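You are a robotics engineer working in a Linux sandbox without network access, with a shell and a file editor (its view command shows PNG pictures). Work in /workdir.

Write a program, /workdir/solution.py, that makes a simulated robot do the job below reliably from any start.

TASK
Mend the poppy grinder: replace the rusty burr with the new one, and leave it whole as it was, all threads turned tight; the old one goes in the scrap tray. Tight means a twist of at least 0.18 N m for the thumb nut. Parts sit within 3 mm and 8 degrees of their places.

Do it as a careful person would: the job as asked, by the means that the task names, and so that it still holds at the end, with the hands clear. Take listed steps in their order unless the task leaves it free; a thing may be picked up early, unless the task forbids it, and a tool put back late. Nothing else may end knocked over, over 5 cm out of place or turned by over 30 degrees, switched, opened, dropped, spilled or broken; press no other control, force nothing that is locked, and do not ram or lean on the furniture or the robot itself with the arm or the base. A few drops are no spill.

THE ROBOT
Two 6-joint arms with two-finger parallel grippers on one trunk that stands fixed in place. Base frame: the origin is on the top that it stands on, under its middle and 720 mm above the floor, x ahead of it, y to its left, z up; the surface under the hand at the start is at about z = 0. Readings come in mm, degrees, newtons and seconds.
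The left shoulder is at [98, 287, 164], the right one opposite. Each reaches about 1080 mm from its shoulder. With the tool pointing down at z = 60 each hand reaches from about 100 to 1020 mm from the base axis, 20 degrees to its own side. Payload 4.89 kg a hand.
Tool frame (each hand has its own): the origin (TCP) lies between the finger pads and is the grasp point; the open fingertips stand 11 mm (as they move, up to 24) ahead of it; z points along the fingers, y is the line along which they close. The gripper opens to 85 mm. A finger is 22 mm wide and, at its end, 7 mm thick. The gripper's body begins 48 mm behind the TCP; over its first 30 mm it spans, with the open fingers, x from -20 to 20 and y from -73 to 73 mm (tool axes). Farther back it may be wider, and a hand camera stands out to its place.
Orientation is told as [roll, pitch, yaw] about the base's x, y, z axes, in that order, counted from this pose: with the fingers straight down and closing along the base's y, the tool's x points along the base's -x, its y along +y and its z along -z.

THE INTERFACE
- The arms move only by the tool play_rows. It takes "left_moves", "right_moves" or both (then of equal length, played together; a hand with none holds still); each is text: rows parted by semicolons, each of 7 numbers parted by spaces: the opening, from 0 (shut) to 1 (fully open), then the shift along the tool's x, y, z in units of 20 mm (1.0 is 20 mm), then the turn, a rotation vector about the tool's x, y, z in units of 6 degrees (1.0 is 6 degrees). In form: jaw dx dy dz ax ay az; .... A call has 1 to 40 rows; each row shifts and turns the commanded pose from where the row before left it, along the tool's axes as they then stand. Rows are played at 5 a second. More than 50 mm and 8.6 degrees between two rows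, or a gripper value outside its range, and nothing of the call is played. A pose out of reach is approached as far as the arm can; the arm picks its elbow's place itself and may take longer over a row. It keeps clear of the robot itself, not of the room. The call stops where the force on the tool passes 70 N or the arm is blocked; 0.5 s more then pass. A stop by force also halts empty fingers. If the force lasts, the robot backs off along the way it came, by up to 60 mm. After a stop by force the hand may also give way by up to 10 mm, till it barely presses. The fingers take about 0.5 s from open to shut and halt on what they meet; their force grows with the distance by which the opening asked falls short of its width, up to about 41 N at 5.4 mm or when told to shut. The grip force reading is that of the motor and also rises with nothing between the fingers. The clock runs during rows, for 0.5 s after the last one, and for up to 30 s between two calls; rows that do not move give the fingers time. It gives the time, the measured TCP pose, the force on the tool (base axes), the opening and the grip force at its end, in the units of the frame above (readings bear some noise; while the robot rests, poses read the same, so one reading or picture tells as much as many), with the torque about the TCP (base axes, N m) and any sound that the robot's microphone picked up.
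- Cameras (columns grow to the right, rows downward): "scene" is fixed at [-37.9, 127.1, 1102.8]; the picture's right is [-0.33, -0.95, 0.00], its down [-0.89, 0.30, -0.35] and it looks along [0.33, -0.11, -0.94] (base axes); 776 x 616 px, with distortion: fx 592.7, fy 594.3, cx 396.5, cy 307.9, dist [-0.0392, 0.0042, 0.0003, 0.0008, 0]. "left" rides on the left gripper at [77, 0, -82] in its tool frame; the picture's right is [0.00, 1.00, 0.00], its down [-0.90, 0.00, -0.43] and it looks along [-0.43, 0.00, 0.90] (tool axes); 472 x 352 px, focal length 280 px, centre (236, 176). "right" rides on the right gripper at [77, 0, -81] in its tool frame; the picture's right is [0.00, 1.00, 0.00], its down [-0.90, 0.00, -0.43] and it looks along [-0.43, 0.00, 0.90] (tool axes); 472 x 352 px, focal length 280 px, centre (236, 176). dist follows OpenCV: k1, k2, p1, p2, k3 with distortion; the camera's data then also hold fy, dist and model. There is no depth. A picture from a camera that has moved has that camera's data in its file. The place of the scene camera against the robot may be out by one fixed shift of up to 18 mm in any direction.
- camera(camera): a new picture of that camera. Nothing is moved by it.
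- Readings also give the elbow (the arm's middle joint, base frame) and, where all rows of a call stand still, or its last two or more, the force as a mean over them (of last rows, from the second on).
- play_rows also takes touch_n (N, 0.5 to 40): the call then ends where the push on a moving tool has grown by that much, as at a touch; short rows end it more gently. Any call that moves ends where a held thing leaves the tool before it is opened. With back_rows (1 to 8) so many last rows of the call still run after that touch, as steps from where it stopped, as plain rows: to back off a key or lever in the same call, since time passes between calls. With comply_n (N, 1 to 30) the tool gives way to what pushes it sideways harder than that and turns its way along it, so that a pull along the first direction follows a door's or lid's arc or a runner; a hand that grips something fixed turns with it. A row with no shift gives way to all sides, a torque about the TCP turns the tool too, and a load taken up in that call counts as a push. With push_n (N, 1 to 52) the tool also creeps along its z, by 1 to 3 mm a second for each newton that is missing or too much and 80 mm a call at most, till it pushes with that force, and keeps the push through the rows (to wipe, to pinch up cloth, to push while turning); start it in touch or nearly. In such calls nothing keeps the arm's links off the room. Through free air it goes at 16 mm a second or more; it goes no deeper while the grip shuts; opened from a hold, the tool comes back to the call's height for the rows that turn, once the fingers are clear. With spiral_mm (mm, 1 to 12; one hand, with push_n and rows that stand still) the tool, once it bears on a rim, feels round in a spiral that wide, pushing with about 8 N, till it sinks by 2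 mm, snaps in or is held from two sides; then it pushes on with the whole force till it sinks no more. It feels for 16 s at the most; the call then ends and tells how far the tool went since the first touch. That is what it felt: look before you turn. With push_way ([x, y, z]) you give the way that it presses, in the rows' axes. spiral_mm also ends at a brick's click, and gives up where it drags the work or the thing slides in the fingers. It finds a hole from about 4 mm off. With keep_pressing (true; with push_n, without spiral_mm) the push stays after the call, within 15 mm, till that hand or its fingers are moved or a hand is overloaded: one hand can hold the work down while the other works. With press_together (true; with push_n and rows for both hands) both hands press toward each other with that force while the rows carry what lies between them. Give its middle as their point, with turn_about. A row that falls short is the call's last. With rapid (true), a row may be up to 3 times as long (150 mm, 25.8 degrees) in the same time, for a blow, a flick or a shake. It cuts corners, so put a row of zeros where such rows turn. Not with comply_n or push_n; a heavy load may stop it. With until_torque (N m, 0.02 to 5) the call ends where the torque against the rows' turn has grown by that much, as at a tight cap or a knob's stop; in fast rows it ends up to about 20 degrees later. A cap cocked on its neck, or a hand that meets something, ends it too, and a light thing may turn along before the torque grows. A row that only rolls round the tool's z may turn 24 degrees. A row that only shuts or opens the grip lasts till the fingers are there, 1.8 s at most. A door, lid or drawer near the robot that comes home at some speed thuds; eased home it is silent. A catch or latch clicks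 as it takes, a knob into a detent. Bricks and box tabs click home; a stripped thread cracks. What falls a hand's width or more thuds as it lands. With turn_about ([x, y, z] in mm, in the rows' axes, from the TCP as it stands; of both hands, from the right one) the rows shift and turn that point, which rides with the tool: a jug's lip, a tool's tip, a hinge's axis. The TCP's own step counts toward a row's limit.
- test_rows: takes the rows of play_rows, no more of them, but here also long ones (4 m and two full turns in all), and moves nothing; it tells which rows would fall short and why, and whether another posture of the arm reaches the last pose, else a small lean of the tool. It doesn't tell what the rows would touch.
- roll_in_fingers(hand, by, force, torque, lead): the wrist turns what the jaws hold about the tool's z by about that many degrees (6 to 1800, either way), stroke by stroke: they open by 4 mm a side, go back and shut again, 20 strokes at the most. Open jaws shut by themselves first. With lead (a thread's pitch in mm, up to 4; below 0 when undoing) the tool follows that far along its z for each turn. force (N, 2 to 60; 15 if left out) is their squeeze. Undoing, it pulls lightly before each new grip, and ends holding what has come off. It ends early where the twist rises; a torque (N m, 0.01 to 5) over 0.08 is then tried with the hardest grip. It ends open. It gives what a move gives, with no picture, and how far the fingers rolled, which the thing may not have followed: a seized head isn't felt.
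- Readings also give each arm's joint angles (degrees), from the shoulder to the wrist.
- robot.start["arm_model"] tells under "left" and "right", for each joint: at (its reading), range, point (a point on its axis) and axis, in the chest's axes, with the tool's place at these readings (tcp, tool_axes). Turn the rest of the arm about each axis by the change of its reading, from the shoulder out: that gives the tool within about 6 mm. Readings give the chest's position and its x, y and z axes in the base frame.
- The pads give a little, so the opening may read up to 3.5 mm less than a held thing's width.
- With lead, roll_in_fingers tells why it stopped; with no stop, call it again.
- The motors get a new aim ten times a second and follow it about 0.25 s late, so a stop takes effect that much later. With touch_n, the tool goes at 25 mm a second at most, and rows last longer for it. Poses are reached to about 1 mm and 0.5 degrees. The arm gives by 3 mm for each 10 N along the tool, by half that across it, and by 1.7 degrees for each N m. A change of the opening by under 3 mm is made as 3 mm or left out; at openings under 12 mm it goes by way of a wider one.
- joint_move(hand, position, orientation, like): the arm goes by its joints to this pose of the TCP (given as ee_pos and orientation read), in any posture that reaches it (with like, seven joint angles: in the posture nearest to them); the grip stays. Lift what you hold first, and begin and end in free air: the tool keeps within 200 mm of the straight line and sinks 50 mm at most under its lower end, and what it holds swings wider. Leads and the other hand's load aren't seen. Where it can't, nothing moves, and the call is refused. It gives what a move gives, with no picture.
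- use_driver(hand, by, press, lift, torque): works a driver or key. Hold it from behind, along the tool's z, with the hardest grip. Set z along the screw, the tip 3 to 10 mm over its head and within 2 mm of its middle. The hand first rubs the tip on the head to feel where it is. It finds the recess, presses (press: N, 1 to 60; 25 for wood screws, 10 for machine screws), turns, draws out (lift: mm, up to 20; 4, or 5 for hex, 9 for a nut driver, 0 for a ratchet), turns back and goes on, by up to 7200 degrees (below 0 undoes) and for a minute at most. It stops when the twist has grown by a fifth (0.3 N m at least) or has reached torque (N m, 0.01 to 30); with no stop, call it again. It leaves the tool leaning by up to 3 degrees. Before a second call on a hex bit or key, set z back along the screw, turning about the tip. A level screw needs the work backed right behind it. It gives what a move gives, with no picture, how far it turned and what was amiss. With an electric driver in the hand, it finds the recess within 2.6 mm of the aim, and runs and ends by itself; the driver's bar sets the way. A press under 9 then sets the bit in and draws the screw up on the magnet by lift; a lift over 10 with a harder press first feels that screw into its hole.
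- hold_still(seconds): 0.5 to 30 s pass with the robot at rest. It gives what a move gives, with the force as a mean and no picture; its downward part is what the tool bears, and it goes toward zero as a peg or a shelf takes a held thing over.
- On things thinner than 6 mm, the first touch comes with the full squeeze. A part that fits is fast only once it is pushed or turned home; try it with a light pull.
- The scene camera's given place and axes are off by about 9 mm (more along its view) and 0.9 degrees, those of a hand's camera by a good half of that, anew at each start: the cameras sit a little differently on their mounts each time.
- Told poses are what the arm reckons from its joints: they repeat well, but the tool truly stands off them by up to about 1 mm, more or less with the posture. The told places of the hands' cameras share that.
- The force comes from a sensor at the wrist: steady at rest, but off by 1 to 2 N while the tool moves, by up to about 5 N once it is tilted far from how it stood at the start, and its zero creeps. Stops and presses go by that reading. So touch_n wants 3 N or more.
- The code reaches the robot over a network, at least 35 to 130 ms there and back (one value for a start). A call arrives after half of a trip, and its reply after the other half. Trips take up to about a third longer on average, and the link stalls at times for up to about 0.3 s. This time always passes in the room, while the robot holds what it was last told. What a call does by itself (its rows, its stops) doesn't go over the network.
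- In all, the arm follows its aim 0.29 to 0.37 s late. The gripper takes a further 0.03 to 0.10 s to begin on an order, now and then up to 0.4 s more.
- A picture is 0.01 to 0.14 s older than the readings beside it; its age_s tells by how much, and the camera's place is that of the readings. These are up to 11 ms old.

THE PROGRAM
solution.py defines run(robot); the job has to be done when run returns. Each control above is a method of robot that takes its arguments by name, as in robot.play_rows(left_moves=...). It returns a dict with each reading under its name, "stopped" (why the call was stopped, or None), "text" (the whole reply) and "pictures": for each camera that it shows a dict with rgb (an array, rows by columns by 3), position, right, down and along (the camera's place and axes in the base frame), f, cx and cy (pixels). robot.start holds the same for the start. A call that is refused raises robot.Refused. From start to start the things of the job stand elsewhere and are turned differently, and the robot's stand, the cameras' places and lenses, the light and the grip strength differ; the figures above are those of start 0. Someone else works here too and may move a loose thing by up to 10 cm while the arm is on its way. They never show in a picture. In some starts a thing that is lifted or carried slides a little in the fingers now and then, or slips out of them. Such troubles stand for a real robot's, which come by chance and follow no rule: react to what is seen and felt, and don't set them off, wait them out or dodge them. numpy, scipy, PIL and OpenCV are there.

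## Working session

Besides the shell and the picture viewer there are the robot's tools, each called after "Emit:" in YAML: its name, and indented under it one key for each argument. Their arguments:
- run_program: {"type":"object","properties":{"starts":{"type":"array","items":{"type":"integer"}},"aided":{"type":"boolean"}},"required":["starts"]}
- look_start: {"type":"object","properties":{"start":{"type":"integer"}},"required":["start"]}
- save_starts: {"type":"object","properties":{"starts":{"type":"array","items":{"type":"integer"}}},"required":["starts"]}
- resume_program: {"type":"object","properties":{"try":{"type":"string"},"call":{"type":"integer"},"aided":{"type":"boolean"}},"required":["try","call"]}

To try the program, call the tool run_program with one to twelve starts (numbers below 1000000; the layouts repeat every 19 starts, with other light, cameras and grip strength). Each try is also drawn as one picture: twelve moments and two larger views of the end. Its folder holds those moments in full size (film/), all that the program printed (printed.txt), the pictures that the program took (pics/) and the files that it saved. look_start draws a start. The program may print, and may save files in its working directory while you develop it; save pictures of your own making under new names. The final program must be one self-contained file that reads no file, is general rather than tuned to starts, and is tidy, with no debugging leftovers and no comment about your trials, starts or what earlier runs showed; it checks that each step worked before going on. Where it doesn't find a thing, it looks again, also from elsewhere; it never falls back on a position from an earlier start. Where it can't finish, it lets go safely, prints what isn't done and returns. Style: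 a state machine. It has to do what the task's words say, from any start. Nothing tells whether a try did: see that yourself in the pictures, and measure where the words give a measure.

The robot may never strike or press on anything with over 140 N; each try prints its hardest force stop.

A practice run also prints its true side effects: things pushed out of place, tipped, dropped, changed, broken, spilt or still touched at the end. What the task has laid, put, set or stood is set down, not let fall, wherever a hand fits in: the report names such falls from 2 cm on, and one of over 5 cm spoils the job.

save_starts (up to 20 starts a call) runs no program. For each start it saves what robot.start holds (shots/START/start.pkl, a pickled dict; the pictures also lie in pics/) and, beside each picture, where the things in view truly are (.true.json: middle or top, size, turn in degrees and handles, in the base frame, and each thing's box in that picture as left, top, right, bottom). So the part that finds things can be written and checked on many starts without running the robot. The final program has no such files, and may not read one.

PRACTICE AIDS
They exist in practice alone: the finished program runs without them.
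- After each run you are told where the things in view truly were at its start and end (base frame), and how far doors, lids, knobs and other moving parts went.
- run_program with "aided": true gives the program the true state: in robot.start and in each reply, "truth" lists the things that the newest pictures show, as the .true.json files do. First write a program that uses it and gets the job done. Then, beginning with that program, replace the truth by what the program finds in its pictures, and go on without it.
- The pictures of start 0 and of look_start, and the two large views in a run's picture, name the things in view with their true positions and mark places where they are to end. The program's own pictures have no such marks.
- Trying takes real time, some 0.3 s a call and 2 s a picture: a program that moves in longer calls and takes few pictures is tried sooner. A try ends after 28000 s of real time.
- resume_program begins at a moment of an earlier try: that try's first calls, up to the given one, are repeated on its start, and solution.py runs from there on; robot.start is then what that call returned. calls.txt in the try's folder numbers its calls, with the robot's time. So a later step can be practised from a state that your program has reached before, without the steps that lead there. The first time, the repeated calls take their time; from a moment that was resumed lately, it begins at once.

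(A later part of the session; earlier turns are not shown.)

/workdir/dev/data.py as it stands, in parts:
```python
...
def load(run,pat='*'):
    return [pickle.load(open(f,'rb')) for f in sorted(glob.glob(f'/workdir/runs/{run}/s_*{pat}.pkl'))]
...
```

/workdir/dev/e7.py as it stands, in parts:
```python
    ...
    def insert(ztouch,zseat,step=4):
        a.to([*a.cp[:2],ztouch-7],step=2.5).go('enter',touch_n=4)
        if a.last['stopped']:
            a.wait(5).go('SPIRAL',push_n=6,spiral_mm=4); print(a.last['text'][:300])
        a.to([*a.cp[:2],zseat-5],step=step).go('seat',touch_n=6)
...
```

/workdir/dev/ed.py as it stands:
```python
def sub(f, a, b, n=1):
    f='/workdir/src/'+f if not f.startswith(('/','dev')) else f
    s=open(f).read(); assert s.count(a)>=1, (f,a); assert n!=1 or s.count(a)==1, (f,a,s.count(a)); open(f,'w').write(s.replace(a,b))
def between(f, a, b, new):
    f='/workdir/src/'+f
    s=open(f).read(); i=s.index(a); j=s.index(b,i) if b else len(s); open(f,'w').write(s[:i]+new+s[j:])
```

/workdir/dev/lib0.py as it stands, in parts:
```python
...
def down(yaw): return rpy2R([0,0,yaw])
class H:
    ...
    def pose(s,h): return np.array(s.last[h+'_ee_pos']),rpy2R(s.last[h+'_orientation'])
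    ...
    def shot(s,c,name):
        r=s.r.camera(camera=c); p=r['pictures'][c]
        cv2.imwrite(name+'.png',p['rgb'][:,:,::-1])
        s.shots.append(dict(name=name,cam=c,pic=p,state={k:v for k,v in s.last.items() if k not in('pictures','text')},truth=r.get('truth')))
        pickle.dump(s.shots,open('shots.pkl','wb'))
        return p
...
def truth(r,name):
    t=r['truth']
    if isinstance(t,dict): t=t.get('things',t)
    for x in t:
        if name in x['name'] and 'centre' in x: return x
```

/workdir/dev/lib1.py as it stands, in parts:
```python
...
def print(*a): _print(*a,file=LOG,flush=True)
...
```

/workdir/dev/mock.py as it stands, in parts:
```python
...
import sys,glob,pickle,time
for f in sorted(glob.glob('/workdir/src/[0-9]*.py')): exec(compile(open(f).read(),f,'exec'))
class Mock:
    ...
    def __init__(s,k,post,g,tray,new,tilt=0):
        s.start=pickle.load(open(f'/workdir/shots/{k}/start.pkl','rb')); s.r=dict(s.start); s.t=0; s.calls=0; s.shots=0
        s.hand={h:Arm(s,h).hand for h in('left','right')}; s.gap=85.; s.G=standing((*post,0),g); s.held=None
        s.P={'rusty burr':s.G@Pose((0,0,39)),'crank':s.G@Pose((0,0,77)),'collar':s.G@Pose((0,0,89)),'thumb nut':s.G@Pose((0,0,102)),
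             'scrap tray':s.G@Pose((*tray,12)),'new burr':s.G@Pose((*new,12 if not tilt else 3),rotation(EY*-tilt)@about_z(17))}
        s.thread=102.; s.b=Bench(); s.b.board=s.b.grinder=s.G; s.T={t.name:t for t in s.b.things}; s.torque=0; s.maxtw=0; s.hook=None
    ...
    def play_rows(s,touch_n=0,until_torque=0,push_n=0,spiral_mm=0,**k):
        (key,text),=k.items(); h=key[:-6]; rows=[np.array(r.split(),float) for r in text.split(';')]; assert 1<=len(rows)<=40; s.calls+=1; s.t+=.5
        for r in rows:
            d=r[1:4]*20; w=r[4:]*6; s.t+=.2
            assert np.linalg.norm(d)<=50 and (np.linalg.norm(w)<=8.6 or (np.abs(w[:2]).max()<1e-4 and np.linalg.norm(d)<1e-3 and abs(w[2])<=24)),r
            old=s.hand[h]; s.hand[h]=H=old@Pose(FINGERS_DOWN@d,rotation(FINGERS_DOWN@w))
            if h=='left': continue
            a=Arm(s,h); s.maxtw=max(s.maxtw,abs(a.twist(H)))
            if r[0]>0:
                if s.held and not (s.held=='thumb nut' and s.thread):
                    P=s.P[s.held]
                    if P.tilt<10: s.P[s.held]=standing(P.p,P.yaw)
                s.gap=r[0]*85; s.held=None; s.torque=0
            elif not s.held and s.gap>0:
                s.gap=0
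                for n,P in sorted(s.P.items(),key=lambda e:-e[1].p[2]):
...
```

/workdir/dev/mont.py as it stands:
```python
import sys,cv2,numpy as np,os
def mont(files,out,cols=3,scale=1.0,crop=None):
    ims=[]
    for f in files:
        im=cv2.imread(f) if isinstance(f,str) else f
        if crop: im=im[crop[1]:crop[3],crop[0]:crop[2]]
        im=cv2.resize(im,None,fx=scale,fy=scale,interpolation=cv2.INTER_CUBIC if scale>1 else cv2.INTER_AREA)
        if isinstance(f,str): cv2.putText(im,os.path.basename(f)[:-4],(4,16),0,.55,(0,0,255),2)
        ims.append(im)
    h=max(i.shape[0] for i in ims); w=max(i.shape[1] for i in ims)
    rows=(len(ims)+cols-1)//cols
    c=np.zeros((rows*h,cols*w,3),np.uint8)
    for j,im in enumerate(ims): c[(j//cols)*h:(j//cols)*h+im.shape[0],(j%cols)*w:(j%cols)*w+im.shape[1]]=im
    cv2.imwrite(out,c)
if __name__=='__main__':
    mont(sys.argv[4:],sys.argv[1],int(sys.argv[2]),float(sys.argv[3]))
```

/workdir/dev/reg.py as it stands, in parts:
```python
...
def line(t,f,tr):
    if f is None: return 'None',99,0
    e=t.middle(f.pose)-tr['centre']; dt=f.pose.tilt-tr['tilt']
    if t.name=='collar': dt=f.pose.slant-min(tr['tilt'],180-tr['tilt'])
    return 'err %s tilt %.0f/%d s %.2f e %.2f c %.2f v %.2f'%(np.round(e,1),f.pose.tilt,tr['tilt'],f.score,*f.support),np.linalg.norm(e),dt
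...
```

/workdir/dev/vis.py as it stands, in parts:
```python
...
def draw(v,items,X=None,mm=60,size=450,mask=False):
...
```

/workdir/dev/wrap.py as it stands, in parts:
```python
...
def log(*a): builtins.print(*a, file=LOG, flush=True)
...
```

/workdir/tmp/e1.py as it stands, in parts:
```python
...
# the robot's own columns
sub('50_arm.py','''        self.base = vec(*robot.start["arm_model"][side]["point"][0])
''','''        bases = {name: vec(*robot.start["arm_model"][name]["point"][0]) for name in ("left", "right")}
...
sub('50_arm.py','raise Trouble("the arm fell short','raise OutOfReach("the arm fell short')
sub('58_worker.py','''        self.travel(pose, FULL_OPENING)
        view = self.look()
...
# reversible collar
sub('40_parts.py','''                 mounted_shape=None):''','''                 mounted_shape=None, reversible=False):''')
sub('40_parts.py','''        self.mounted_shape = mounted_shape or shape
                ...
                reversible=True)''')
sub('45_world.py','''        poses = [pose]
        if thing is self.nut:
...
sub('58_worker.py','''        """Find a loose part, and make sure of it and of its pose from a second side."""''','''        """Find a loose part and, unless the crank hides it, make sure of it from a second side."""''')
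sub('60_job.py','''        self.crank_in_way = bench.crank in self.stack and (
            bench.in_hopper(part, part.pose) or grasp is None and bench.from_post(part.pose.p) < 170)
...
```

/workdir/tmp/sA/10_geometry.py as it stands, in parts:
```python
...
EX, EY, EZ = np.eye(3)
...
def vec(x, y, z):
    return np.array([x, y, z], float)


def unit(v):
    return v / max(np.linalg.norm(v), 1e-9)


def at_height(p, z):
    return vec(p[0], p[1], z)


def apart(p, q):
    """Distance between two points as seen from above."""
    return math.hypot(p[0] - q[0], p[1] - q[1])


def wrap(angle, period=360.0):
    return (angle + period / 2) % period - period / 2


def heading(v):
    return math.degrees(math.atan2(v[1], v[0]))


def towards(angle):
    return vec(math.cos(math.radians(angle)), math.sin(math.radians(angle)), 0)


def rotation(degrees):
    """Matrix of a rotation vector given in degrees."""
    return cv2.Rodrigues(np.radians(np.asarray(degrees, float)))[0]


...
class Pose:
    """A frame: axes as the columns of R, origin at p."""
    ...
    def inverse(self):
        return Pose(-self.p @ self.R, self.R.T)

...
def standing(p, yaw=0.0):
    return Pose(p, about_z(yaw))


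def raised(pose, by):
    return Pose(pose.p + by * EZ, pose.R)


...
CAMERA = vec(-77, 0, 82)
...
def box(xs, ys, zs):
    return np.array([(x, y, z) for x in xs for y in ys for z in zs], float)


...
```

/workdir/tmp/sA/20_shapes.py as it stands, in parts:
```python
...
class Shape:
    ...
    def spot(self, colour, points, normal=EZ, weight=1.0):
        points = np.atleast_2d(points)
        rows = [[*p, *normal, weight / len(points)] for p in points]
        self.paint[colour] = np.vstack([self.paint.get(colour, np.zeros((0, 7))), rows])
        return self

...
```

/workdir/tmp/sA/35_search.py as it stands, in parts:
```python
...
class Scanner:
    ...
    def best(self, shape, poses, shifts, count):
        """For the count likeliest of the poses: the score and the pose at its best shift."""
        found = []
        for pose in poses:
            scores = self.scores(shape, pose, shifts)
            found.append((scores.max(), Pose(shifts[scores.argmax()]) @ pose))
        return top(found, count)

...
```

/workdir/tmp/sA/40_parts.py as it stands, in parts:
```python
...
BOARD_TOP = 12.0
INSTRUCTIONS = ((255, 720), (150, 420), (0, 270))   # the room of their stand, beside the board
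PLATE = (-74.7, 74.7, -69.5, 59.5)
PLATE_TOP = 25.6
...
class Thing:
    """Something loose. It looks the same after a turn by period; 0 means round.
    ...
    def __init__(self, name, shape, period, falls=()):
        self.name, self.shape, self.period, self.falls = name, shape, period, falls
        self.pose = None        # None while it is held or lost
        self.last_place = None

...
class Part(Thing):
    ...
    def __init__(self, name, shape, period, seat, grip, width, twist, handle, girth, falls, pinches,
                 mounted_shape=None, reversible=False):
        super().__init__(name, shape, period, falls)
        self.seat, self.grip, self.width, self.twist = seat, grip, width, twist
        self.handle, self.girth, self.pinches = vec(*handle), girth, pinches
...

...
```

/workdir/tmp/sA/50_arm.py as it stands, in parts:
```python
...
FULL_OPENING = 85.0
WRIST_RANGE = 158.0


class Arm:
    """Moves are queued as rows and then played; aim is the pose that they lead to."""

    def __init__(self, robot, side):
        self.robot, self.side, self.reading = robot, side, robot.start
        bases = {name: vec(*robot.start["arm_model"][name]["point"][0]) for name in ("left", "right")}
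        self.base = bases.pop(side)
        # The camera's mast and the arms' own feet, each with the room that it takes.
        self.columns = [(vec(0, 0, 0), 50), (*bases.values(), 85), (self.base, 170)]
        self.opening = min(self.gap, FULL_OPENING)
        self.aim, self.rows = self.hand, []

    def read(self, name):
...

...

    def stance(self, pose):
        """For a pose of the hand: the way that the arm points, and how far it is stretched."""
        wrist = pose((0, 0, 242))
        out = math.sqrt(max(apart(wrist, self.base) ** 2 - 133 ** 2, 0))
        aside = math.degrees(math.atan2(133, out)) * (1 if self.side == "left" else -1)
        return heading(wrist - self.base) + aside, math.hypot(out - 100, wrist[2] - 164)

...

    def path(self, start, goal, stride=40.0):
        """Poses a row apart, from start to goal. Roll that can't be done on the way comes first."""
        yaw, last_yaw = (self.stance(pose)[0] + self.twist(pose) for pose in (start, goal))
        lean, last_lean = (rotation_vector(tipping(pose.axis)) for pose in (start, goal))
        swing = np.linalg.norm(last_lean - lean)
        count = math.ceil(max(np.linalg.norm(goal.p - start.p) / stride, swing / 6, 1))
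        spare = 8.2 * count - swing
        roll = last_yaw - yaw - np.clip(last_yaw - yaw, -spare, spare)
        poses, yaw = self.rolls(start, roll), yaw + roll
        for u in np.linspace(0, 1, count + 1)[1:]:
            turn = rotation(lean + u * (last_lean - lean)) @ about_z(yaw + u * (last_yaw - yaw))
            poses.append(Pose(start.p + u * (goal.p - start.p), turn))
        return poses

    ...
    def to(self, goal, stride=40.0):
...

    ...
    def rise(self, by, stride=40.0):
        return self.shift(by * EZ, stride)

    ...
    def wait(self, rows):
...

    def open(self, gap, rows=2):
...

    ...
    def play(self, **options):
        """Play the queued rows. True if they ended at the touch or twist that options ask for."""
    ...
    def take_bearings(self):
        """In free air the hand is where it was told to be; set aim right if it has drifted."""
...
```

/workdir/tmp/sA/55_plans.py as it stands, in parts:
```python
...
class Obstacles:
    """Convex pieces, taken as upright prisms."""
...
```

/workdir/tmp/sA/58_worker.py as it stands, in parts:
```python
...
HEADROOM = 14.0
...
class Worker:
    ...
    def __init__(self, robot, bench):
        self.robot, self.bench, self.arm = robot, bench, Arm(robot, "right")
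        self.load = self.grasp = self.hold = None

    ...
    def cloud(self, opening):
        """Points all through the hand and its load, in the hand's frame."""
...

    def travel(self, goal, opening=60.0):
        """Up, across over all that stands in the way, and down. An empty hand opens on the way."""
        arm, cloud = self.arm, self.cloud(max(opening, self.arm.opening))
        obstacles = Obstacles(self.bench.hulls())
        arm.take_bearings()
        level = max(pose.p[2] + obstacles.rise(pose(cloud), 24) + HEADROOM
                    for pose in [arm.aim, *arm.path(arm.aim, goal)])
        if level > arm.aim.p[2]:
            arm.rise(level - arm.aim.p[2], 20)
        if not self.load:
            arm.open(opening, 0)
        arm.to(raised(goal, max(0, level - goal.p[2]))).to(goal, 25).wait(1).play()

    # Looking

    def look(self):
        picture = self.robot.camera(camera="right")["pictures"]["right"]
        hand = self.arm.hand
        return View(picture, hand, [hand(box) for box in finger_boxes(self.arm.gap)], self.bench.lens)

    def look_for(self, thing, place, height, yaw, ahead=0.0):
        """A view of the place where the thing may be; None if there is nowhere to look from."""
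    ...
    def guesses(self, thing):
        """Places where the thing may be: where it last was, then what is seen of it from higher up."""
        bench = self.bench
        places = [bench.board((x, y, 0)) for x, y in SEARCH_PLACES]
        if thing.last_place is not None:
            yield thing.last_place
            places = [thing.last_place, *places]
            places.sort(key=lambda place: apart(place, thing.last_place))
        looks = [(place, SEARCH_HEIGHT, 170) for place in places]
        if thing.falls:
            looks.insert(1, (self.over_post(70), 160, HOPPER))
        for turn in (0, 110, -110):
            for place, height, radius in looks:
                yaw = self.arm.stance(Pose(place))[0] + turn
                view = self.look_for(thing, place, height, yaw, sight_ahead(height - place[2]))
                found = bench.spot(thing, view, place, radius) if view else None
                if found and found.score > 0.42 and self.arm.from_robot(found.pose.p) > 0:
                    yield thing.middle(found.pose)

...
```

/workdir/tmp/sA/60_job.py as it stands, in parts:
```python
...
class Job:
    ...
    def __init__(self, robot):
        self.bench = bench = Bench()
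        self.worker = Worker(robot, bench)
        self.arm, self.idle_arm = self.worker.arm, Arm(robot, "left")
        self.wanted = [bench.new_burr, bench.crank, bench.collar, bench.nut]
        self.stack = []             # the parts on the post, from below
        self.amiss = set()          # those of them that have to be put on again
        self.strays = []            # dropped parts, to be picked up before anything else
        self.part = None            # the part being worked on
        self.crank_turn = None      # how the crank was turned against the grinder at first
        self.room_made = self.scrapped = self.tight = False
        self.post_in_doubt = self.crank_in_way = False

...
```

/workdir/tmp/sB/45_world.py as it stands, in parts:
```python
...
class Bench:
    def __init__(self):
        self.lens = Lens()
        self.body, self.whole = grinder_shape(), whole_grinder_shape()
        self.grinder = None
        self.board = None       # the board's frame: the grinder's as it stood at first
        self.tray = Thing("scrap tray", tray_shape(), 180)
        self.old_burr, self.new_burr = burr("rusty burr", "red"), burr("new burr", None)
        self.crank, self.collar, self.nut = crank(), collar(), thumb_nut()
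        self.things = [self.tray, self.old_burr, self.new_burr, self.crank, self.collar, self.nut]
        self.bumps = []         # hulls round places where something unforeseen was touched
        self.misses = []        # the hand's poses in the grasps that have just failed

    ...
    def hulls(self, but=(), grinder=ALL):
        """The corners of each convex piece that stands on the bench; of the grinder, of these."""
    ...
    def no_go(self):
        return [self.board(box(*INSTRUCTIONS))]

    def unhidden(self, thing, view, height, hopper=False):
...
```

```bash
cd /workdir && cat > tmp/l1.py <<'E'
import json,glob,numpy as np,math,pickle,cv2,sys
sys.path.insert(0,'dev')
from v2 import *
TL={2:(965,140),5:(178,466),8:(1383,483),9:(1673,427),12:(906,793),13:(1325,830),16:(624,1144),17:(815,1152),18:(1323,1160),0:(142,82)}
BL={0:(145,199),1:(536,200),2:(892,289),5:(99,616),8:(1301,628),9:(1673,545),11:(530,871),12:(962,952),13:(1259,956),15:(183,1207),16:(549,1309),17:(855,1268),18:(1243,1317)}
TR={9:(1864,431),12:(1024,762),17:(895,1141)}; BR={0:(299,178),1:(684,176),12:(1075,897),17:(936,1229),9:(1838,541)}
for k in BL:
    s=pickle.load(open(f'shots/{k}/start.pkl','rb')); p=s['pictures']['scene']
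    T=json.load(open(f'shots/{k}/pics/000_scene.true.json'))['things']
    nut=[t for t in T if t['name']=='thumb nut']
    G=standing((*nut[0]['centre'][:2],0),nut[0]['yaw'])
    cam=G.inverse()@Pose(p['position'],np.column_stack([p['right'],p['down'],p['along']]))
    K=np.array([[p['f'],0,p['cx']],[0,p.get('fy',p['f']),p['cy']],[0,0,1]])
    def ray(u):
        q=np.array([[[300+(u[0]-381*(k%5))/.8,(u[1]-336*(k//5))/.8]]]); q=cv2.undistortPoints(q,K,np.array(p.get('dist',[0]*5),float))[0,0]
        return cam.R@[*q,1]
    r=ray(BL[k]); b=cam.p+r*(4-cam.p[2])/r[2]; out=[k,b.round()]
    if k in TL: r=ray(TL[k]); out.append((cam.p+r*(b[0]-cam.p[0])/r[0]).round())
    if k in BR: r=ray(BR[k]); b=cam.p+r*(4-cam.p[2])/r[2]; out+=['R',b.round()]
    if k in TR: r=ray(TR[k]); out.append((cam.p+r*(b[0]-cam.p[0])/r[0]).round())
    print(*out, 'G',G.p,G.yaw)
E
python3 tmp/l1.py
```

```text
0 [240. 192.   4.] [240. 334. 285.] R [653. 146.   4.] G [240.  40.   0.] -94.0
1 [311. 180.   4.] R [721. 151.   4.] G [308.  96.   0.] -97.0
2 [281. 170.   4.] [281. 288. 282.] G [232.  10.   0.] -97.0
5 [295. 181.   4.] [295. 310. 286.] G [270.  87.   0.] -94.0
8 [270. 206.   4.] [270. 346. 279.] G [248.  50.   0.] -90.0
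9 [298. 228.   4.] [298. 523.  94.] R [721. 245.   4.] [721. 409. 246.] G [231.  62.   0.] -84.0
11 [267. 204.   4.] G [285. 154.   0.] -87.0
12 [287. 149.   4.] [287. 318. 265.] R [676. 172.   4.] [676. 352. 270.] G [210.   3.   0.] -94.0
13 [116. 317.   4.] [116. 452. 229.] G [210.  96.   0.] -87.0
15 [281. 225.   4.] G [266.  75.   0.] -91.0
16 [214. 216.   4.] [214. 324. 280.] G [227.  36.   0.] -96.00000000000001
17 [267. 220.   4.] [267. 334. 294.] R [693. 131.   4.] [693. 283. 275.] G [264.  61.   0.] -96.00000000000001
18 [280. 168.   4.] [280. 295. 271.] G [197.  30.   0.] -85.0
```

```bash
cd /workdir && cat > tmp/l2.py <<'E'
import sys,re,os; sys.path.insert(0,'dev')
from v2 import *
base=vec(60,-420,0)
def joints(pose):
    wrist=pose((0,0,242))
    way=heading(wrist-base)-math.degrees(math.asin(min(1,134/apart(wrist,base))))
    n=towards(way+90)
    second=wrist-100*unit(np.cross(n,pose.axis)); first=second-127*n
    sh=base+7*n+164*EZ; d=first-sh; L=np.linalg.norm(d); a=(425**2-392**2+L*L)/2/L
    el=sh+a*d/L+math.sqrt(max(425**2-a*a,0))*np.cross(d/L,n)
    return np.array([wrist,second,first,el]),L
W=np.vstack([box((255,720),(150,420),(0,)), box((255,720),(280,360),(290,))]); eq=ConvexHull(W).equations
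eq=np.unique(eq.round(6),axis=0)
for d in sorted(glob.glob('runs/01[0-9]_*')):
    L=open(d+'/log.txt').read(); m=re.search(r'grinder (\S+) (\S+) \S+ (\S+) crank',L)
    if not m: continue
    G=standing((float(m[1]),float(m[2]),0),float(m[3])); best=(1e9,); st=''
    for l in L[m.end():].split('\n'):
        if l.startswith('=='): st=l
        q=re.match(r' *(\d+) +\S+ r\d+ +(\S+) (\S+) (\S+) \| (\S+) (\S+) (\S+)',l)
        if not q: continue
        v=list(map(float,q.groups())); h=Pose(v[1:4],Rotation.from_euler('xyz',v[4:],degrees=True).as_matrix())
        J,_=joints(h); pts=np.vstack([np.linspace(a,b,8) for a,b in zip(J,J[1:])]); g=G.inverse()(pts)
        s=g@eq[:,:3].T+eq[:,3]; dist=np.where(s.max(1)>0,np.linalg.norm(np.maximum(s,0),axis=1),s.max(1))
        if dist.min()<best[0]: best=(dist.min().round(),int(v[0]),g[dist.argmin()].round(),'tcp',G.inverse()(h.p).round(),round(h.tilt),st)
    if best[0]<110: print(os.path.basename(d),*best)
E
python3 tmp/l2.py; python3 - <<'E'
import json,sys; sys.path.insert(0,'/workdir/dev')
from v2 import *
for k in range(19):
    T=json.load(open(f'/workdir/shots/{k}/pics/000_scene.true.json'))['things']; D={t['name']:t for t in T if 'centre' in t}
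    G=standing((*D['thumb nut']['centre'][:2],0),D['thumb nut']['yaw'])
    print(k,[G.inverse()(D[n]['centre']).round().tolist() for n in ('new burr','scrap tray') if n in D],end='; ')
E
```

```text
010_start0 93.0 68 [243. 173. 277.] tcp [ 82. 184.  36.] 0 == put_aside crank
010_start1 82.0 67 [225. 191. 278.] tcp [ 63. 187.  36.] 0 == put_aside crank
010_start10 81.0 67 [226. 192. 279.] tcp [ 64. 190.  36.] 0 == put_aside crank
010_start13 87.0 114 [243. 181. 280.] tcp [ 81. 187.  38.] 0 == fetch crank
010_start14 83.0 68 [244. 185. 279.] tcp [ 83. 182.  36.] 0 == put_aside crank
010_start16 86.0 112 [227. 186. 279.] tcp [ 65. 186.  37.] 0 == fetch crank
010_start17 77.0 108 [224. 198. 279.] tcp [ 64. 198.  37.] 0 == fetch crank
010_start18 105.0 112 [221. 166. 279.] tcp [ 61. 184.  36.] 0 == fetch crank
010_start4 86.0 153 [245. 182. 279.] tcp [ 83. 188.  37.] 0 == fetch crank
010_start6 83.0 69 [221. 191. 279.] tcp [ 61. 185.  36.] 0 == put_aside crank
0 [[-238.0, 71.0, 31.0], [-125.0, 158.0, 23.0]]; 1 [[116.0, -35.0, 37.0], [-156.0, 169.0, 23.0]]; 2 [[-213.0, 44.0, 37.0], [-156.0, 170.0, 23.0]]; 3 [[-127.0, -8.0, 37.0], [-154.0, 171.0, 23.0]]; 4 [[-239.0, 26.0, 31.0], [-154.0, 171.0, 23.0]]; 5 [[-169.0, 8.0, 37.0], [-155.0, 170.0, 23.0]]; 6 [[-175.0, 72.0, 37.0], [-154.0, 171.0, 23.0]]; 7 [[113.0, -43.0, 37.0], [-155.0, 170.0, 23.0]]; 8 [[-204.0, 6.0, 37.0], [-155.0, 171.0, 23.0]]; 9 [[-161.0, 87.0, 37.0], [-156.0, 169.0, 23.0]]; 10 [[-171.0, 63.0, 37.0], [-155.0, 170.0, 23.0]]; 11 [[-138.0, -47.0, 37.0], [-156.0, 126.0, 23.0]]; 12 [[-238.0, 66.0, 31.0], [-154.0, 171.0, 23.0]]; 13 [[-213.0, 27.0, 37.0], [-154.0, 170.0, 23.0]]; 14 [[-146.0, -35.0, 37.0], [-219.0, 106.0, 23.0]]; 15 [[-112.0, 17.0, 37.0], [-157.0, 168.0, 23.0]]; 16 [[-158.0, -27.0, 37.0], [-209.0, 99.0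, 23.0]]; 17 [[131.0, -43.0, 37.0], [-218.0, 118.0, 23.0]]; 18 [[-182.0, 60.0, 37.0], [-118.0, 141.0, 23.0]]; Traceback (most recent call last):
  File "/workdir/tmp/l2.py", line 15, in <module>
    L=open(d+'/log.txt').read(); m=re.search(r'grinder (\S+) (\S+) \S+ (\S+) crank',L)
      ~~~~^^^^^^^^^^^^^^
FileNotFoundError: [Errno 2] No such file or directory: 'runs/011_start1/log.txt'
```

```bash
cd /workdir && sed -i "s#glob.glob('runs/01\[0-9\]_\*')#glob.glob('runs/01[2-9]_*')#; s/best\[0\]<110/best[0]<85/" tmp/l2.py && python3 tmp/l2.py
```

```text
012_start101 12.0 192 [252. 207. 156.] tcp [ 43. 223.  35.] 60 == fetch thumb nut
012_start102 41.0 196 [331. 149.  98.] tcp [-28. 142.  35.] 60 == fetch thumb nut
012_start107 78.0 132 [239. 191. 279.] tcp [ 78. 210.  37.] 0 == fetch crank
012_start111 17.0 243 [239. 223. 178.] tcp [ 62. 132.  35.] 60 == fetch thumb nut
013_start112 14.0 274 [332. 245. 246.] tcp [ 54. 191.  39.] 40 == fetch crank
013_start115 30.0 254 [322. 171. 118.] tcp [-28. 169.  36.] 55 == fetch crank
013_start116 -22.0 326 [277. 282. 241.] tcp [81. 88. 40.] 60 == fetch crank
013_start118 57.0 136 [270. 213. 281.] tcp [18. 33. 94.] 60 == fetch thumb nut
013_start119 43.0 91 [320. 221. 262.] tcp [93. 89. 39.] 45 == fetch crank
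013_start121 25.0 307 [230. 299. 290.] tcp [ 87. 110.  50.] 60 == fetch crank
013_start123 79.0 176 [177. 261. 278.] tcp [-51. 112.  36.] 55 == fetch crank
014_start114 -37.0 599 [303. 295. 234.] tcp [ 69. 125.  35.] 60 == fetch thumb nut
014_start118 -31.0 322 [287. 337. 249.] tcp [ 69. 202.  35.] 52 == put_aside thumb nut
014_start119 21.0 314 [343. 208. 182.] tcp [ 11. 131.  35.] 60 == fetch collar
014_start123 24.0 298 [330. 247. 276.] tcp [ 85. 183.  47.] 40 == fetch crank
014_start124 7.0 252 [248. 292. 270.] tcp [ 86. 421.  32.] 18 == fetch crank
014_start126 69.0 239 [254. 172. 217.] tcp [-45. 178.  50.] 36 == put_aside crank
```

```bash
cd /workdir && cp -r src tmp/src_014 && python3 - <<'E'
import sys; sys.path.insert(0,'dev')
from ed import *
sub('40_parts.py','''INSTRUCTIONS = ((255, 720), (150, 420), (0, 270))   # the room of their stand, beside the board
''','''# The room taken by the stand of the instructions, which leans back beside the board.
STAND = np.vstack([box((255, 720), (150, 420), [0]), box((255, 720), (280, 360), [290])])
''')
sub('45_world.py','''        return [self.board(box(*INSTRUCTIONS))]
''','''        return [self.board(STAND)]

    def from_stand(self, points):
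        """About how far the nearest of these points keeps from the instructions' stand."""
        if self.board is None:
            return math.inf
        outside = self.board.inverse()(points) @ self.stand[:, :3].T + self.stand[:, 3]
        return np.linalg.norm(np.maximum(outside, 0), axis=1).min()
''')
sub('45_world.py','''        self.tray = Thing(''','''        self.stand = np.unique(ConvexHull(STAND).equations.round(6), axis=0)
        self.tray = Thing(''')
sub('50_arm.py','''WRIST_RANGE = 158.0
''','''WRIST_RANGE = 158.0
WRIST = vec(0, 0, 242)          # in the hand's frame
SHOULDER_HEIGHT, UPPER_ARM, FOREARM = 164.0, 425.0, 392.0
WRIST_LINKS = (100.0, 133.0)    # from the wrist back, and then sideways to the forearm
LIMB = 65.0                     # the radius that is kept free round the arm
MAST = vec(0, 0, 0)
''')
sub('50_arm.py','''    def __init__(self, robot, side):
        self.robot, self.side, self.reading = robot, side, robot.start
''','''    def __init__(self, robot, side, bench):
        self.robot, self.side, self.bench, self.reading = robot, side, bench, robot.start
''')
sub('50_arm.py','''        self.columns = [(vec(0, 0, 0), 50),''','''        self.columns = [(MAST, 50),''')
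between('50_arm.py','    def stance(','    def path(','''    def bearing(self, pose):
        """The way that the arm points when the hand is in this pose."""
        wrist = pose(WRIST)
        aside = math.degrees(math.asin(WRIST_LINKS[1] / max(apart(wrist, self.base), WRIST_LINKS[1])))
        return heading(wrist - self.base) + (aside if self.side == "left" else -aside)

    def twist(self, pose):
        """How far the wrist is rolled in this pose."""
        return wrap(pose.yaw - self.bearing(pose))

    def twisted(self, p, twist):
        """The upright pose at this point in which the wrist is rolled by twist."""
        return standing(p, self.bearing(Pose(p)) + twist)

    def limbs(self, pose):
        """For a pose of the hand: points along the arm up to the elbow, and how far it is stretched."""
        across, wrist = towards(self.bearing(pose) + 90), pose(WRIST)
        sideways = WRIST_LINKS[1] * (across if self.side == "left" else -across)
        bend = wrist - WRIST_LINKS[0] * unit(np.cross(across, pose.axis))
        shoulder = at_height(self.base, SHOULDER_HEIGHT)
        span = bend + sideways - shoulder
        stretch = np.linalg.norm(span)
        cosine = (UPPER_ARM ** 2 + stretch ** 2 - FOREARM ** 2) / (2 * UPPER_ARM * max(stretch, 1))
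        lift = math.degrees(math.acos(min(cosine, 1)))
        elbow = shoulder + UPPER_ARM * rotation(-lift * across) @ unit(span)
        joints = np.array([wrist, bend, bend + sideways, elbow, elbow - sideways])
        return np.vstack(np.linspace(joints[:-1], joints[1:], 8)), stretch

    def from_robot(self, point):
        return min(apart(point, column) - radius for column, radius in self.columns)

    def clears_robot(self, pose):
        girths = [((0, 0, 0), 45), ((0, 0, 60), 70), (WRIST, 80), (CAMERA, 30)]
        return all(self.from_robot(pose(point)) > radius for point, radius in girths)

    def reaches(self, pose):
        """Whether the arm can take this pose, ahead of the mast and with room for its limbs."""
        if (pose.p[0] < MAST[0] + 60 or abs(self.twist(pose)) > WRIST_RANGE + 2 - 0.7 * pose.tilt
                or not self.clears_robot(pose)):
            return False
        points, stretch = self.limbs(pose)
        from_mast = np.linalg.norm((points - MAST)[:, :2], axis=1).min() - 20
        return 200 < stretch < 805 and min(points[:, 2].min(), from_mast, self.bench.from_stand(points)) > LIMB

    def route(self, goal):
        """The poses between which the hand goes straight, from aim to goal and round the mast."""
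        if all(map(self.clears_robot, self.path(self.aim, goal))):
            return [self.aim, goal]
        return [self.aim, self.twisted(at_height(MAST + 200 * EX, goal.p[2]), self.twist(goal)), goal]

''')
sub('50_arm.py','self.stance(pose)[0] + self.twist(pose)','self.bearing(pose) + self.twist(pose)')
sub('58_worker.py','self.arm.stance(Pose(place))[0]','self.arm.bearing(Pose(place))')
sub('58_worker.py','Arm(robot, "right")','Arm(robot, "right", bench)')
sub('60_job.py','Arm(robot, "left")','Arm(robot, "left", bench)')
between('58_worker.py','    def travel(','    # Looking','''    def safe_height(self, route, cloud):
        """The height at which the hand and the arm pass over all that stands along the route."""
        arm, bench = self.arm, self.bench
        obstacles, stand = Obstacles(bench.hulls() + bench.no_go()), Obstacles(bench.no_go())
        poses = [pose for leg in zip(route, route[1:]) for pose in [leg[0], *arm.path(*leg)]]
        return HEADROOM + max(
            pose.p[2] + max(obstacles.rise(pose(cloud), 24), stand.rise(arm.limbs(pose)[0], LIMB) + LIMB)
            for pose in poses)

    def travel(self, goal, opening=60.0):
        """Up, across over all that stands in the way, and down. An empty hand opens on the way."""
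        arm = self.arm
        arm.take_bearings()
        route = arm.route(goal)
        level = self.safe_height(route, self.cloud(max(opening, arm.opening)))
        if level > arm.aim.p[2]:
            arm.rise(level - arm.aim.p[2], 20)
        if not self.load:
            arm.open(opening, 0)
        for pose in route[1:]:
            arm.to(raised(pose, max(0, level - pose.p[2])))
        arm.to(goal, 25).wait(1).play()

''')
sub('dev/mock.py','Arm(s,h).hand','Arm(s,h,None).hand'); sub('dev/mock.py','a=Arm(s,h);','a=Arm(s,h,None);')
E
grep -n "stance\|Arm(" src/*.py dev/*.py tmp/g1.py | grep -v "^dev/mock"; python3 dev/mock.py | tail -32
```

```text
src/10_geometry.py:22:    """Distance between two points as seen from above."""
src/30_view.py:138:        """Along each normal: the distance to the likeliest edge, and how clear it is."""
src/55_plans.py:17:    def distances(self, points):
src/55_plans.py:26:        return np.where(beside, self.distances(points), 200).min((-1, -2))
src/55_plans.py:30:        return np.where(self.distances(points) < margin, self.tops - points[..., 2:], -200).max()
src/58_worker.py:15:        self.robot, self.bench, self.arm = robot, bench, Arm(robot, "right", bench)
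src/60_job.py:42:        self.arm, self.idle_arm = self.worker.arm, Arm(robot, "left", bench)
dev/e4.py:2:    a=Arm(robot,'right'); l=Arm(robot,'left')
dev/e5.py:2:    a=Arm(robot,'right'); l=Arm(robot,'left')
dev/e6.py:17:    a=Arm(robot,'right'); l=Arm(robot,'left')
dev/e7.py:9:    a=Arm(robot,'right')
dev/e7.py:16:    l=Arm(robot,'left'); swing(l)
dev/lib0.py:51:    if isinstance(t,dict): t=t.get('things',t)
dev/mont.py:5:        im=cv2.imread(f) if isinstance(f,str) else f
dev/mont.py:8:        if isinstance(f,str): cv2.putText(im,os.path.basename(f)[:-4],(4,16),0,.55,(0,0,255),2)
tmp/g1.py:11:    k,post,g,tray=L[it%3]; m=Mock(k,post,g,tray,(-170,60)); b=m.b; b.tray.note(m.P['scrap tray']); arm=Arm(m,'right')
6 MAKE_ROOM None [471. -58. 374.] 0 0 None
21 SURVEY None [240.  40. 160.] 86 0 None
82 UNSCREW thumb nut [240.  40. 151.] -149 0 [ -0.  -0. 127.]
91 PUT_ASIDE thumb nut [376.  30. 106.] 60 0 [  0. 136.  12.]
99 TAKE_OFF collar [240.  40. 152.] 86 0 [  0.  -0. 126.]
107 PUT_ASIDE collar [424.  -6. 103.] 90 0 [ 33. 187.  12.]
116 TAKE_OFF crank [240.  40. 151.] 86 0 [  0.   0. 126.]
124 PUT_ASIDE crank [376. -66. 142.] 0 0 [ 93. 183.  12.]
133 TAKE_OFF rusty burr [240.  40. 189.] 56 0 [ -0.   0. 126.]
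141 SCRAP rusty burr [406. 154. 137.] 60 0 [-125.  158.   16.]
152 FETCH new burr [329. 290.  70.] 86 10 [-238.   71.   18.]
160 PUT_ASIDE new burr [424.  54. 114.] 60 0 [-27. 182.  12.]
170 FETCH new burr [424.  54.  90.] -13 0 [-27. 182.  27.]
183 MOUNT new burr [240.  40. 160.] 86 0 [-0.  0. 39.]
194 FETCH crank [417. -66.  52.] 0 0 [ 93. 183.  27.]
205 MOUNT crank [240.  40. 160.] 86 0 [ 0. -0. 77.]
217 FETCH collar [424.  -6.  53.] 0 0 [ 33. 187.  27.]
226 MOUNT collar [240.  40. 160.] 86 0 [-0.  0. 89.]
237 FETCH thumb nut [376.  30.  52.] -38 0 [  0. 136.  27.]
244 MOUNT thumb nut [240.  40. 134.] -150 0 [ -0.   0. 109.]
253 START_THREAD thumb nut [240.  40. 136.] -102 0 [  0.   0. 108.]
296 SCREW_DOWN thumb nut [240.  40. 127.] -82 0 [  0.   0. 102.]
315 TIGHTEN thumb nut [240.  40. 163.] 153 0 [  0.   0. 102.]
Done: the new burr is in, the thumb nut is tightened to 0.28 N m and the rusty burr is in the scrap tray.
326 INSPECT thumb nut [315.  35. 280.] 46 0 [  0.   0. 102.]
  t 326 calls 143 shots 50 twist 158 cpu 2.7 {'rusty burr': [-125.0, 158.0, 16.0], 'crank': [0.0, -0.0, 77.0], 'collar': [-0.0, 0.0, 89.0], 'thumb nut': [0.0, 0.0, 102.0], 'new burr': [-0.0, 0.0, 39.0]} 0
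Done: the new burr is in, the thumb nut is tightened to 0.28 N m and the rusty burr is in the scrap tray.
  t 305 calls 131 shots 45 twist 158 cpu 2.2 {'rusty burr': [-155.0, 170.0, 16.0], 'crank': [0.0, -0.0, 77.0], 'collar': [-0.0, 0.0, 89.0], 'thumb nut': [0.0, 0.0, 102.0], 'new burr': [-0.0, -0.0, 39.0]} 0
Done: the new burr is in, the thumb nut is tightened to 0.28 N m and the rusty burr is in the scrap tray.
  t 306 calls 131 shots 45 twist 158 cpu 2.3 {'rusty burr': [-211.0, 105.0, 16.0], 'crank': [-0.0, 0.0, 77.0], 'collar': [-0.0, -0.0, 89.0], 'thumb nut': [0.0, 0.0, 102.0], 'new burr': [-0.0, -0.0, 39.0]} 0
Done: the new burr is in, the thumb nut is tightened to 0.28 N m and the rusty burr is in the scrap tray.
  t 309 calls 131 shots 45 twist 158 cpu 2.6 {'rusty burr': [-210.0, 116.0, 16.0], 'crank': [-0.0, -0.0, 77.0], 'collar': [0.0, 0.0, 89.0], 'thumb nut': [0.0, 0.0, 102.0], 'new burr': [0.0, 0.0, 39.0]} 0
```

```bash
cd /workdir && python3 - <<'E'
import sys; sys.path.insert(0,'dev')
from mock import *
for k in (0,1,5):
    m=Mock(k,(240,40),-94,(-125,158),(-238,71))
    for s in ('left','right'):
        a=Arm(m,s,m.b); P,L=a.limbs(a.hand); print(s,P[-2].round(),m.start[s+'_elbow'],P[-1].round(),round(L),a.reaches(a.hand))
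E
cat tmp/g1.py; sed -i "s/Arm(m,'right')/Arm(m,'right',b)/" tmp/g1.py; time python3 tmp/g1.py 1 150
```

```text
left [-47. 390. 574.] [-46.0, 383.1, 574.0] [-11. 262. 574.] 457 True
right [  96. -401.  587.] [93.0, -394.9, 586.9] [  35. -283.  587.] 625 True
left [ 55. 419. 589.] [56.1, 411.9, 588.9] [ 83. 289. 589.] 524 True
right [ 131. -396.  582.] [128.0, -388.9, 582.1] [  88. -270.  582.] 601 True
left [-39. 387. 576.] [-37.2, 380.2, 576.0] [  4. 261. 576.] 526 True
right [ 136. -370.  579.] [132.0, -365.0, 579.1] [  63. -259.  579.] 630 True
import sys,time; sys.path.insert(0,'dev')
from mock import *
rng=np.random.default_rng(int(sys.argv[1]))
L=[(0,(240,40),-94,(-125,158)),(10,(293,156),-90,(-155,170)),(14,(159,36),-93,(-219,106))]
import collections
res=collections.defaultdict(list)
def inside(shape,pose,pts):
    q=pose.inverse()(pts)
    return any(((q@n.T-o).max(1)<-0.5).any() for n,o in shape.solids)
for it in range(int(sys.argv[2])):
    k,post,g,tray=L[it%3]; m=Mock(k,post,g,tray,(-170,60)); b=m.b; b.tray.note(m.P['scrap tray']); arm=Arm(m,'right')
    part=[b.new_burr,b.crank,b.collar,b.nut][rng.integers(4)]
    if part is not b.new_burr: b.new_burr.note(m.G@Pose((0,0,39)))
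    hop=part is not b.crank and rng.random()<0.25
    while True:
        a=rng.uniform(0,360)
        if hop:
            if part is b.new_burr: tilt,r=[(20,20),(30,22),(75,28),(100,28)][rng.integers(4)]
            else: tilt,r=(rng.choice([30,40,150,90]),rng.uniform(24,30))
            off=rng.choice([0,90]) if tilt in(90,75,100) else 0
            if tilt==150: off=180
            R=about_z(a+180+off)@rotation(EY*tilt); pose=Pose(m.G.p+r*towards(a))@part.shape.resting(R)
            c=pose(part.shape.corners); pose=raised(pose,np.max(b.ground(c,part,True)-c[:,2])); kind='hop%d/%d'%(tilt,off); break
        falls=[np.zeros(3)]+list(part.falls); f=falls[rng.integers(len(falls))]
        p=m.G.p+rng.uniform(45,140)*towards(a); pose=Pose(at_height(p,b.ground(p,part)))@part.shape.resting(about_z(rng.uniform(0,360))@rotation(f))
        kind='t%d'%round(pose.tilt); c=pose(part.shape.corners)
        dense=np.vstack([c]+[(pose(h)+pose(h)[::-1])/2 for h in part.shape.hulls])
        if min(apart(q,(0,0)) for q in c)>60 and not inside(b.body,m.G,dense) and np.ptp(b.ground(c[c[:,2]<c[:,2].min()+2],part))<1 and abs(b.clearance(part,pose))<1: break
    t0=time.process_time(); gr=plan_grasp(arm,b,part,pose)
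    res[part.name,kind].append((gr is not None,time.process_time()-t0))
    if gr is None and len(sys.argv)>3: print(part.name,kind,k,m.G.inverse()(part.middle(pose)).round(),'axis',round(heading(m.G.R.T@pose.axis)))
for k in sorted(res): a=np.array(res[k],float); print(k,'%d/%d'%(a[:,0].sum(),len(a)),'max cpu %.1f'%a[:,1].max())
('collar', 'hop150/180') 3/3 max cpu 0.1
('collar', 'hop40/0') 1/1 max cpu 0.1
('collar', 'hop90/0') 1/1 max cpu 0.1
('collar', 'hop90/90') 1/1 max cpu 0.2
('collar', 't0') 10/10 max cpu 1.6
('collar', 't90') 8/10 max cpu 4.1
('crank', 't0') 8/8 max cpu 0.1
('crank', 't163') 14/15 max cpu 0.2
('crank', 't73') 9/10 max cpu 2.9
('crank', 't90') 12/12 max cpu 0.1
('new burr', 'hop100/0') 2/2 max cpu 0.1
('new burr', 'hop100/90') 2/2 max cpu 0.0
('new burr', 'hop20/0') 3/3 max cpu 0.0
('new burr', 'hop30/0') 3/3 max cpu 0.0
('new burr', 't0') 8/9 max cpu 1.9
('new burr', 't105') 16/18 max cpu 0.8
('thumb nut', 'hop150/180') 2/2 max cpu 0.1
('thumb nut', 'hop30/0') 3/3 max cpu 0.1
('thumb nut', 'hop90/0') 2/2 max cpu 0.0
('thumb nut', 'hop90/90') 3/3 max cpu 0.2
('thumb nut', 't0') 9/10 max cpu 2.7
('thumb nut', 't180') 9/11 max cpu 1.9
('thumb nut', 't90') 9/11 max cpu 1.9
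real	0m57.693s
user	0m56.048s
sys	0m0.103s
```

```bash
cd /workdir && python3 tmp/g1.py 1 150 v | grep axis; mkdir -p tmp/old && sed "s#/workdir/src/#/workdir/tmp/src_014/#; s/Arm(s,h,None)/Arm(s,h)/g" dev/mock.py > tmp/old/mock.py && sed "s#'dev'#'tmp/old'#; s/Arm(m,'right',b)/Arm(m,'right')/" tmp/g1.py > tmp/g1o.py && echo OLD && python3 tmp/g1o.py 1 150 v | grep axis
```

```text
thumb nut t180 14 [ 38. -39.  34.] axis -95
thumb nut t90 0 [ 39. -38.  42.] axis 170
crank t73 14 [-41. -13.  46.] axis 62
collar t90 0 [  4. -54.  38.] axis 61
crank t163 14 [ -21. -108.   34.] axis 44
thumb nut t0 0 [54. 11. 34.] axis 0
new burr t0 14 [-47. -34.  50.] axis 0
new burr t105 14 [ 0. 85. 28.] axis -41
thumb nut t180 14 [ 45. -45.  34.] axis -142
new burr t105 10 [-41.  37.  42.] axis 37
thumb nut t90 14 [-21. -59.  42.] axis 106
collar t90 0 [59. 16. 38.] axis 131
OLD
thumb nut t180 14 [ 38. -39.  34.] axis -95
thumb nut t90 0 [ 39. -38.  42.] axis 170
crank t73 14 [-41. -13.  46.] axis 62
collar t90 0 [  4. -54.  38.] axis 61
thumb nut t0 0 [54. 11. 34.] axis 0
new burr t0 14 [-47. -34.  50.] axis 0
new burr t105 14 [ 0. 85. 28.] axis -41
thumb nut t180 14 [ 45. -45.  34.] axis -142
new burr t105 10 [-41.  37.  42.] axis 37
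thumb nut t90 14 [-21. -59.  42.] axis 106
collar t90 0 [59. 16. 38.] axis 131
```

```bash
cd /workdir && diff -r tmp/src_014 tmp/sA; diff -r tmp/src_014 tmp/sB; cat dev/reg.py
```

```text
diff -r tmp/src_014/45_world.py tmp/sA/45_world.py
168,169c168,169
<         found = [entry for rests in thing.tumbled() for entry in top(map(best_place, rests), 2)]
<         return [pose for _, pose in top(found, 14)]
---
>         found = [entry for rests in thing.tumbled() for entry in top(map(best_place, rests), 8)]
>         return [pose for _, pose in top(found, 60)]
diff -r tmp/src_014/35_search.py tmp/sB/35_search.py
15a16
>         edges = [1.25 * image - 0.7 * cv2.blur(image, (11, 11)) for image in edges]
"""Replay the close looks of logged runs against the present (or an older) source."""
import sys,re,glob,pickle,time,os
SRC=os.environ.get('SRC','src')
code=open('/workdir/dev/v2.py').read().replace('/workdir/src/','/workdir/%s/'%SRC); exec(code)
TN={'thumb nut':'thumb nut','collar':'thrust collar','crank':'poppy grinder crank','rusty burr':'rusty burr','new burr':'new burr','scrap tray':'scrap tray'}
def cases(run):
    n=None; out=[]
    for l in open('/workdir/runs/%s/log.txt'%run):
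        m=re.search(r'shot (\d+)',l)
        if m: n=int(m[1])
        m=re.match(r'\s+(spot|refine|spot_in_hand|spot_on_post) (%s) (.*)'%'|'.join(TN),l)
        if m: out.append((n,m[1],m[2],m[3]))
    return out
def line(t,f,tr):
    if f is None: return 'None',99,0
    e=t.middle(f.pose)-tr['centre']; dt=f.pose.tilt-tr['tilt']
    if t.name=='collar': dt=f.pose.slant-min(tr['tilt'],180-tr['tilt'])
    return 'err %s tilt %.0f/%d s %.2f e %.2f c %.2f v %.2f'%(np.round(e,1),f.pose.tilt,tr['tilt'],f.score,*f.support),np.linalg.norm(e),dt
if __name__=='__main__':
    stats={}; seen=set()
    for run in sorted(os.path.basename(d) for p in sys.argv[1:] for d in glob.glob('/workdir/runs/'+p)):
        if not os.path.exists('/workdir/runs/%s/v_001.pkl'%run): continue
        for n,kind,name,rest in cases(run):
            if kind!='refine': continue
            b,v2=shot(run,n); _,v1=shot(run,n-1); t={t.name:t for t in b.things}[name]
            tr,tr1=v2.truth.get(TN[name]),v1.truth.get(TN[name])
            if not tr or not tr1 or apart(tr['centre'],tr1['centre'])>2: continue
            key=(run,name,tuple(np.round(np.array(tr['centre'])/3)))
            if key in seen: continue
            seen.add(key); t.pose=None; t0=time.process_time()
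            f=b.spot(t,v1,np.array(tr['centre'])+[6,-5,0],25); s1,e1,_=line(t,f,tr)
            g=b.refine(t,f.pose,[v1,v2]) if f else None; s2,e2,dt=line(t,g,tr)
            ok=credible(f) and credible(g) and e2<2.6 and abs(dt)<4
            stats.setdefault(name,[]).append((ok,e2,g.support.edges if g else 0,g.score if g else 0,time.process_time()-t0))
            if not ok or os.environ.get('ALL') or (tr['tilt']>30 and not os.environ.get('BAD')): print('OK ' if ok else 'BAD',run[:3],run[9:],n,name,'|',s1,'|',s2)
    for k,a in stats.items(): a=np.array(a,float); print(k,len(a),'ok %d'%a[:,0].sum(),'median err %.2f edges %.2f score %.2f min %.2f cpu %.1f'%(*np.median(a[:,1:4],0),a[:,3].min(),a[:,4].mean()))
```

```bash
cd /workdir && cat > tmp/h1.py <<'E'
import sys; sys.path.insert(0,'dev')
from reg import *
C=[c for c in pickle.load(open('tmp/hop.pkl','rb')) if c[2]=='new burr']; ims=[]
for run,n,name in C:
    b,v=shot(run,n); t=b.new_burr; t.pose=None; tr=v.truth[name]
    f=b.spot(t,v,np.array(tr['centre'])+[6,-5,0],25); print(run,n,line(t,f,tr)[0])
    ims.append(draw(v,[(t.shape,f.pose)],tr['centre'],50,360))
mont(ims,'tmp/o.png',5)
E
python3 tmp/h1.py
```

```text
014_start122 43 err [-14.3   6.1 -41.3] tilt 105/75 s 0.52 e 0.60 c 0.78 v 0.27
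014_start122 45 err [ 1.  -1.3  0.8] tilt 70/75 s 0.47 e 0.52 c 0.68 v 0.82
014_start122 46 err [ 2.   0.1 -1. ] tilt 70/75 s 0.45 e 0.51 c 0.66 v 0.80
014_start122 65 err [ 2.2 -2.4  3.8] tilt 78/75 s 0.58 e 0.63 c 0.81 v 0.94
014_start122 85 err [ -6.3 -27.2   1.5] tilt 34/75 s 0.51 e 0.28 c 0.96 v 0.81
014_start128 41 err [ 14.8 -20.9   6.3] tilt 18/85 s 0.53 e 0.33 c 0.93 v 0.89
014_start128 43 err [  4.9 -36.5   7.3] tilt 14/85 s 0.52 e 0.38 c 0.97 v 0.78
014_start128 61 err [ 17.6  10.3 -41.3] tilt 105/85 s 0.48 e 0.58 c 0.75 v 0.20
014_start128 62 err [ 23.3 -13.1   0.9] tilt 151/85 s 0.52 e 0.31 c 0.95 v 0.92
014_start128 65 err [-0.5  0.6  0.3] tilt 86/85 s 0.72 e 0.70 c 0.91 v 0.83
```

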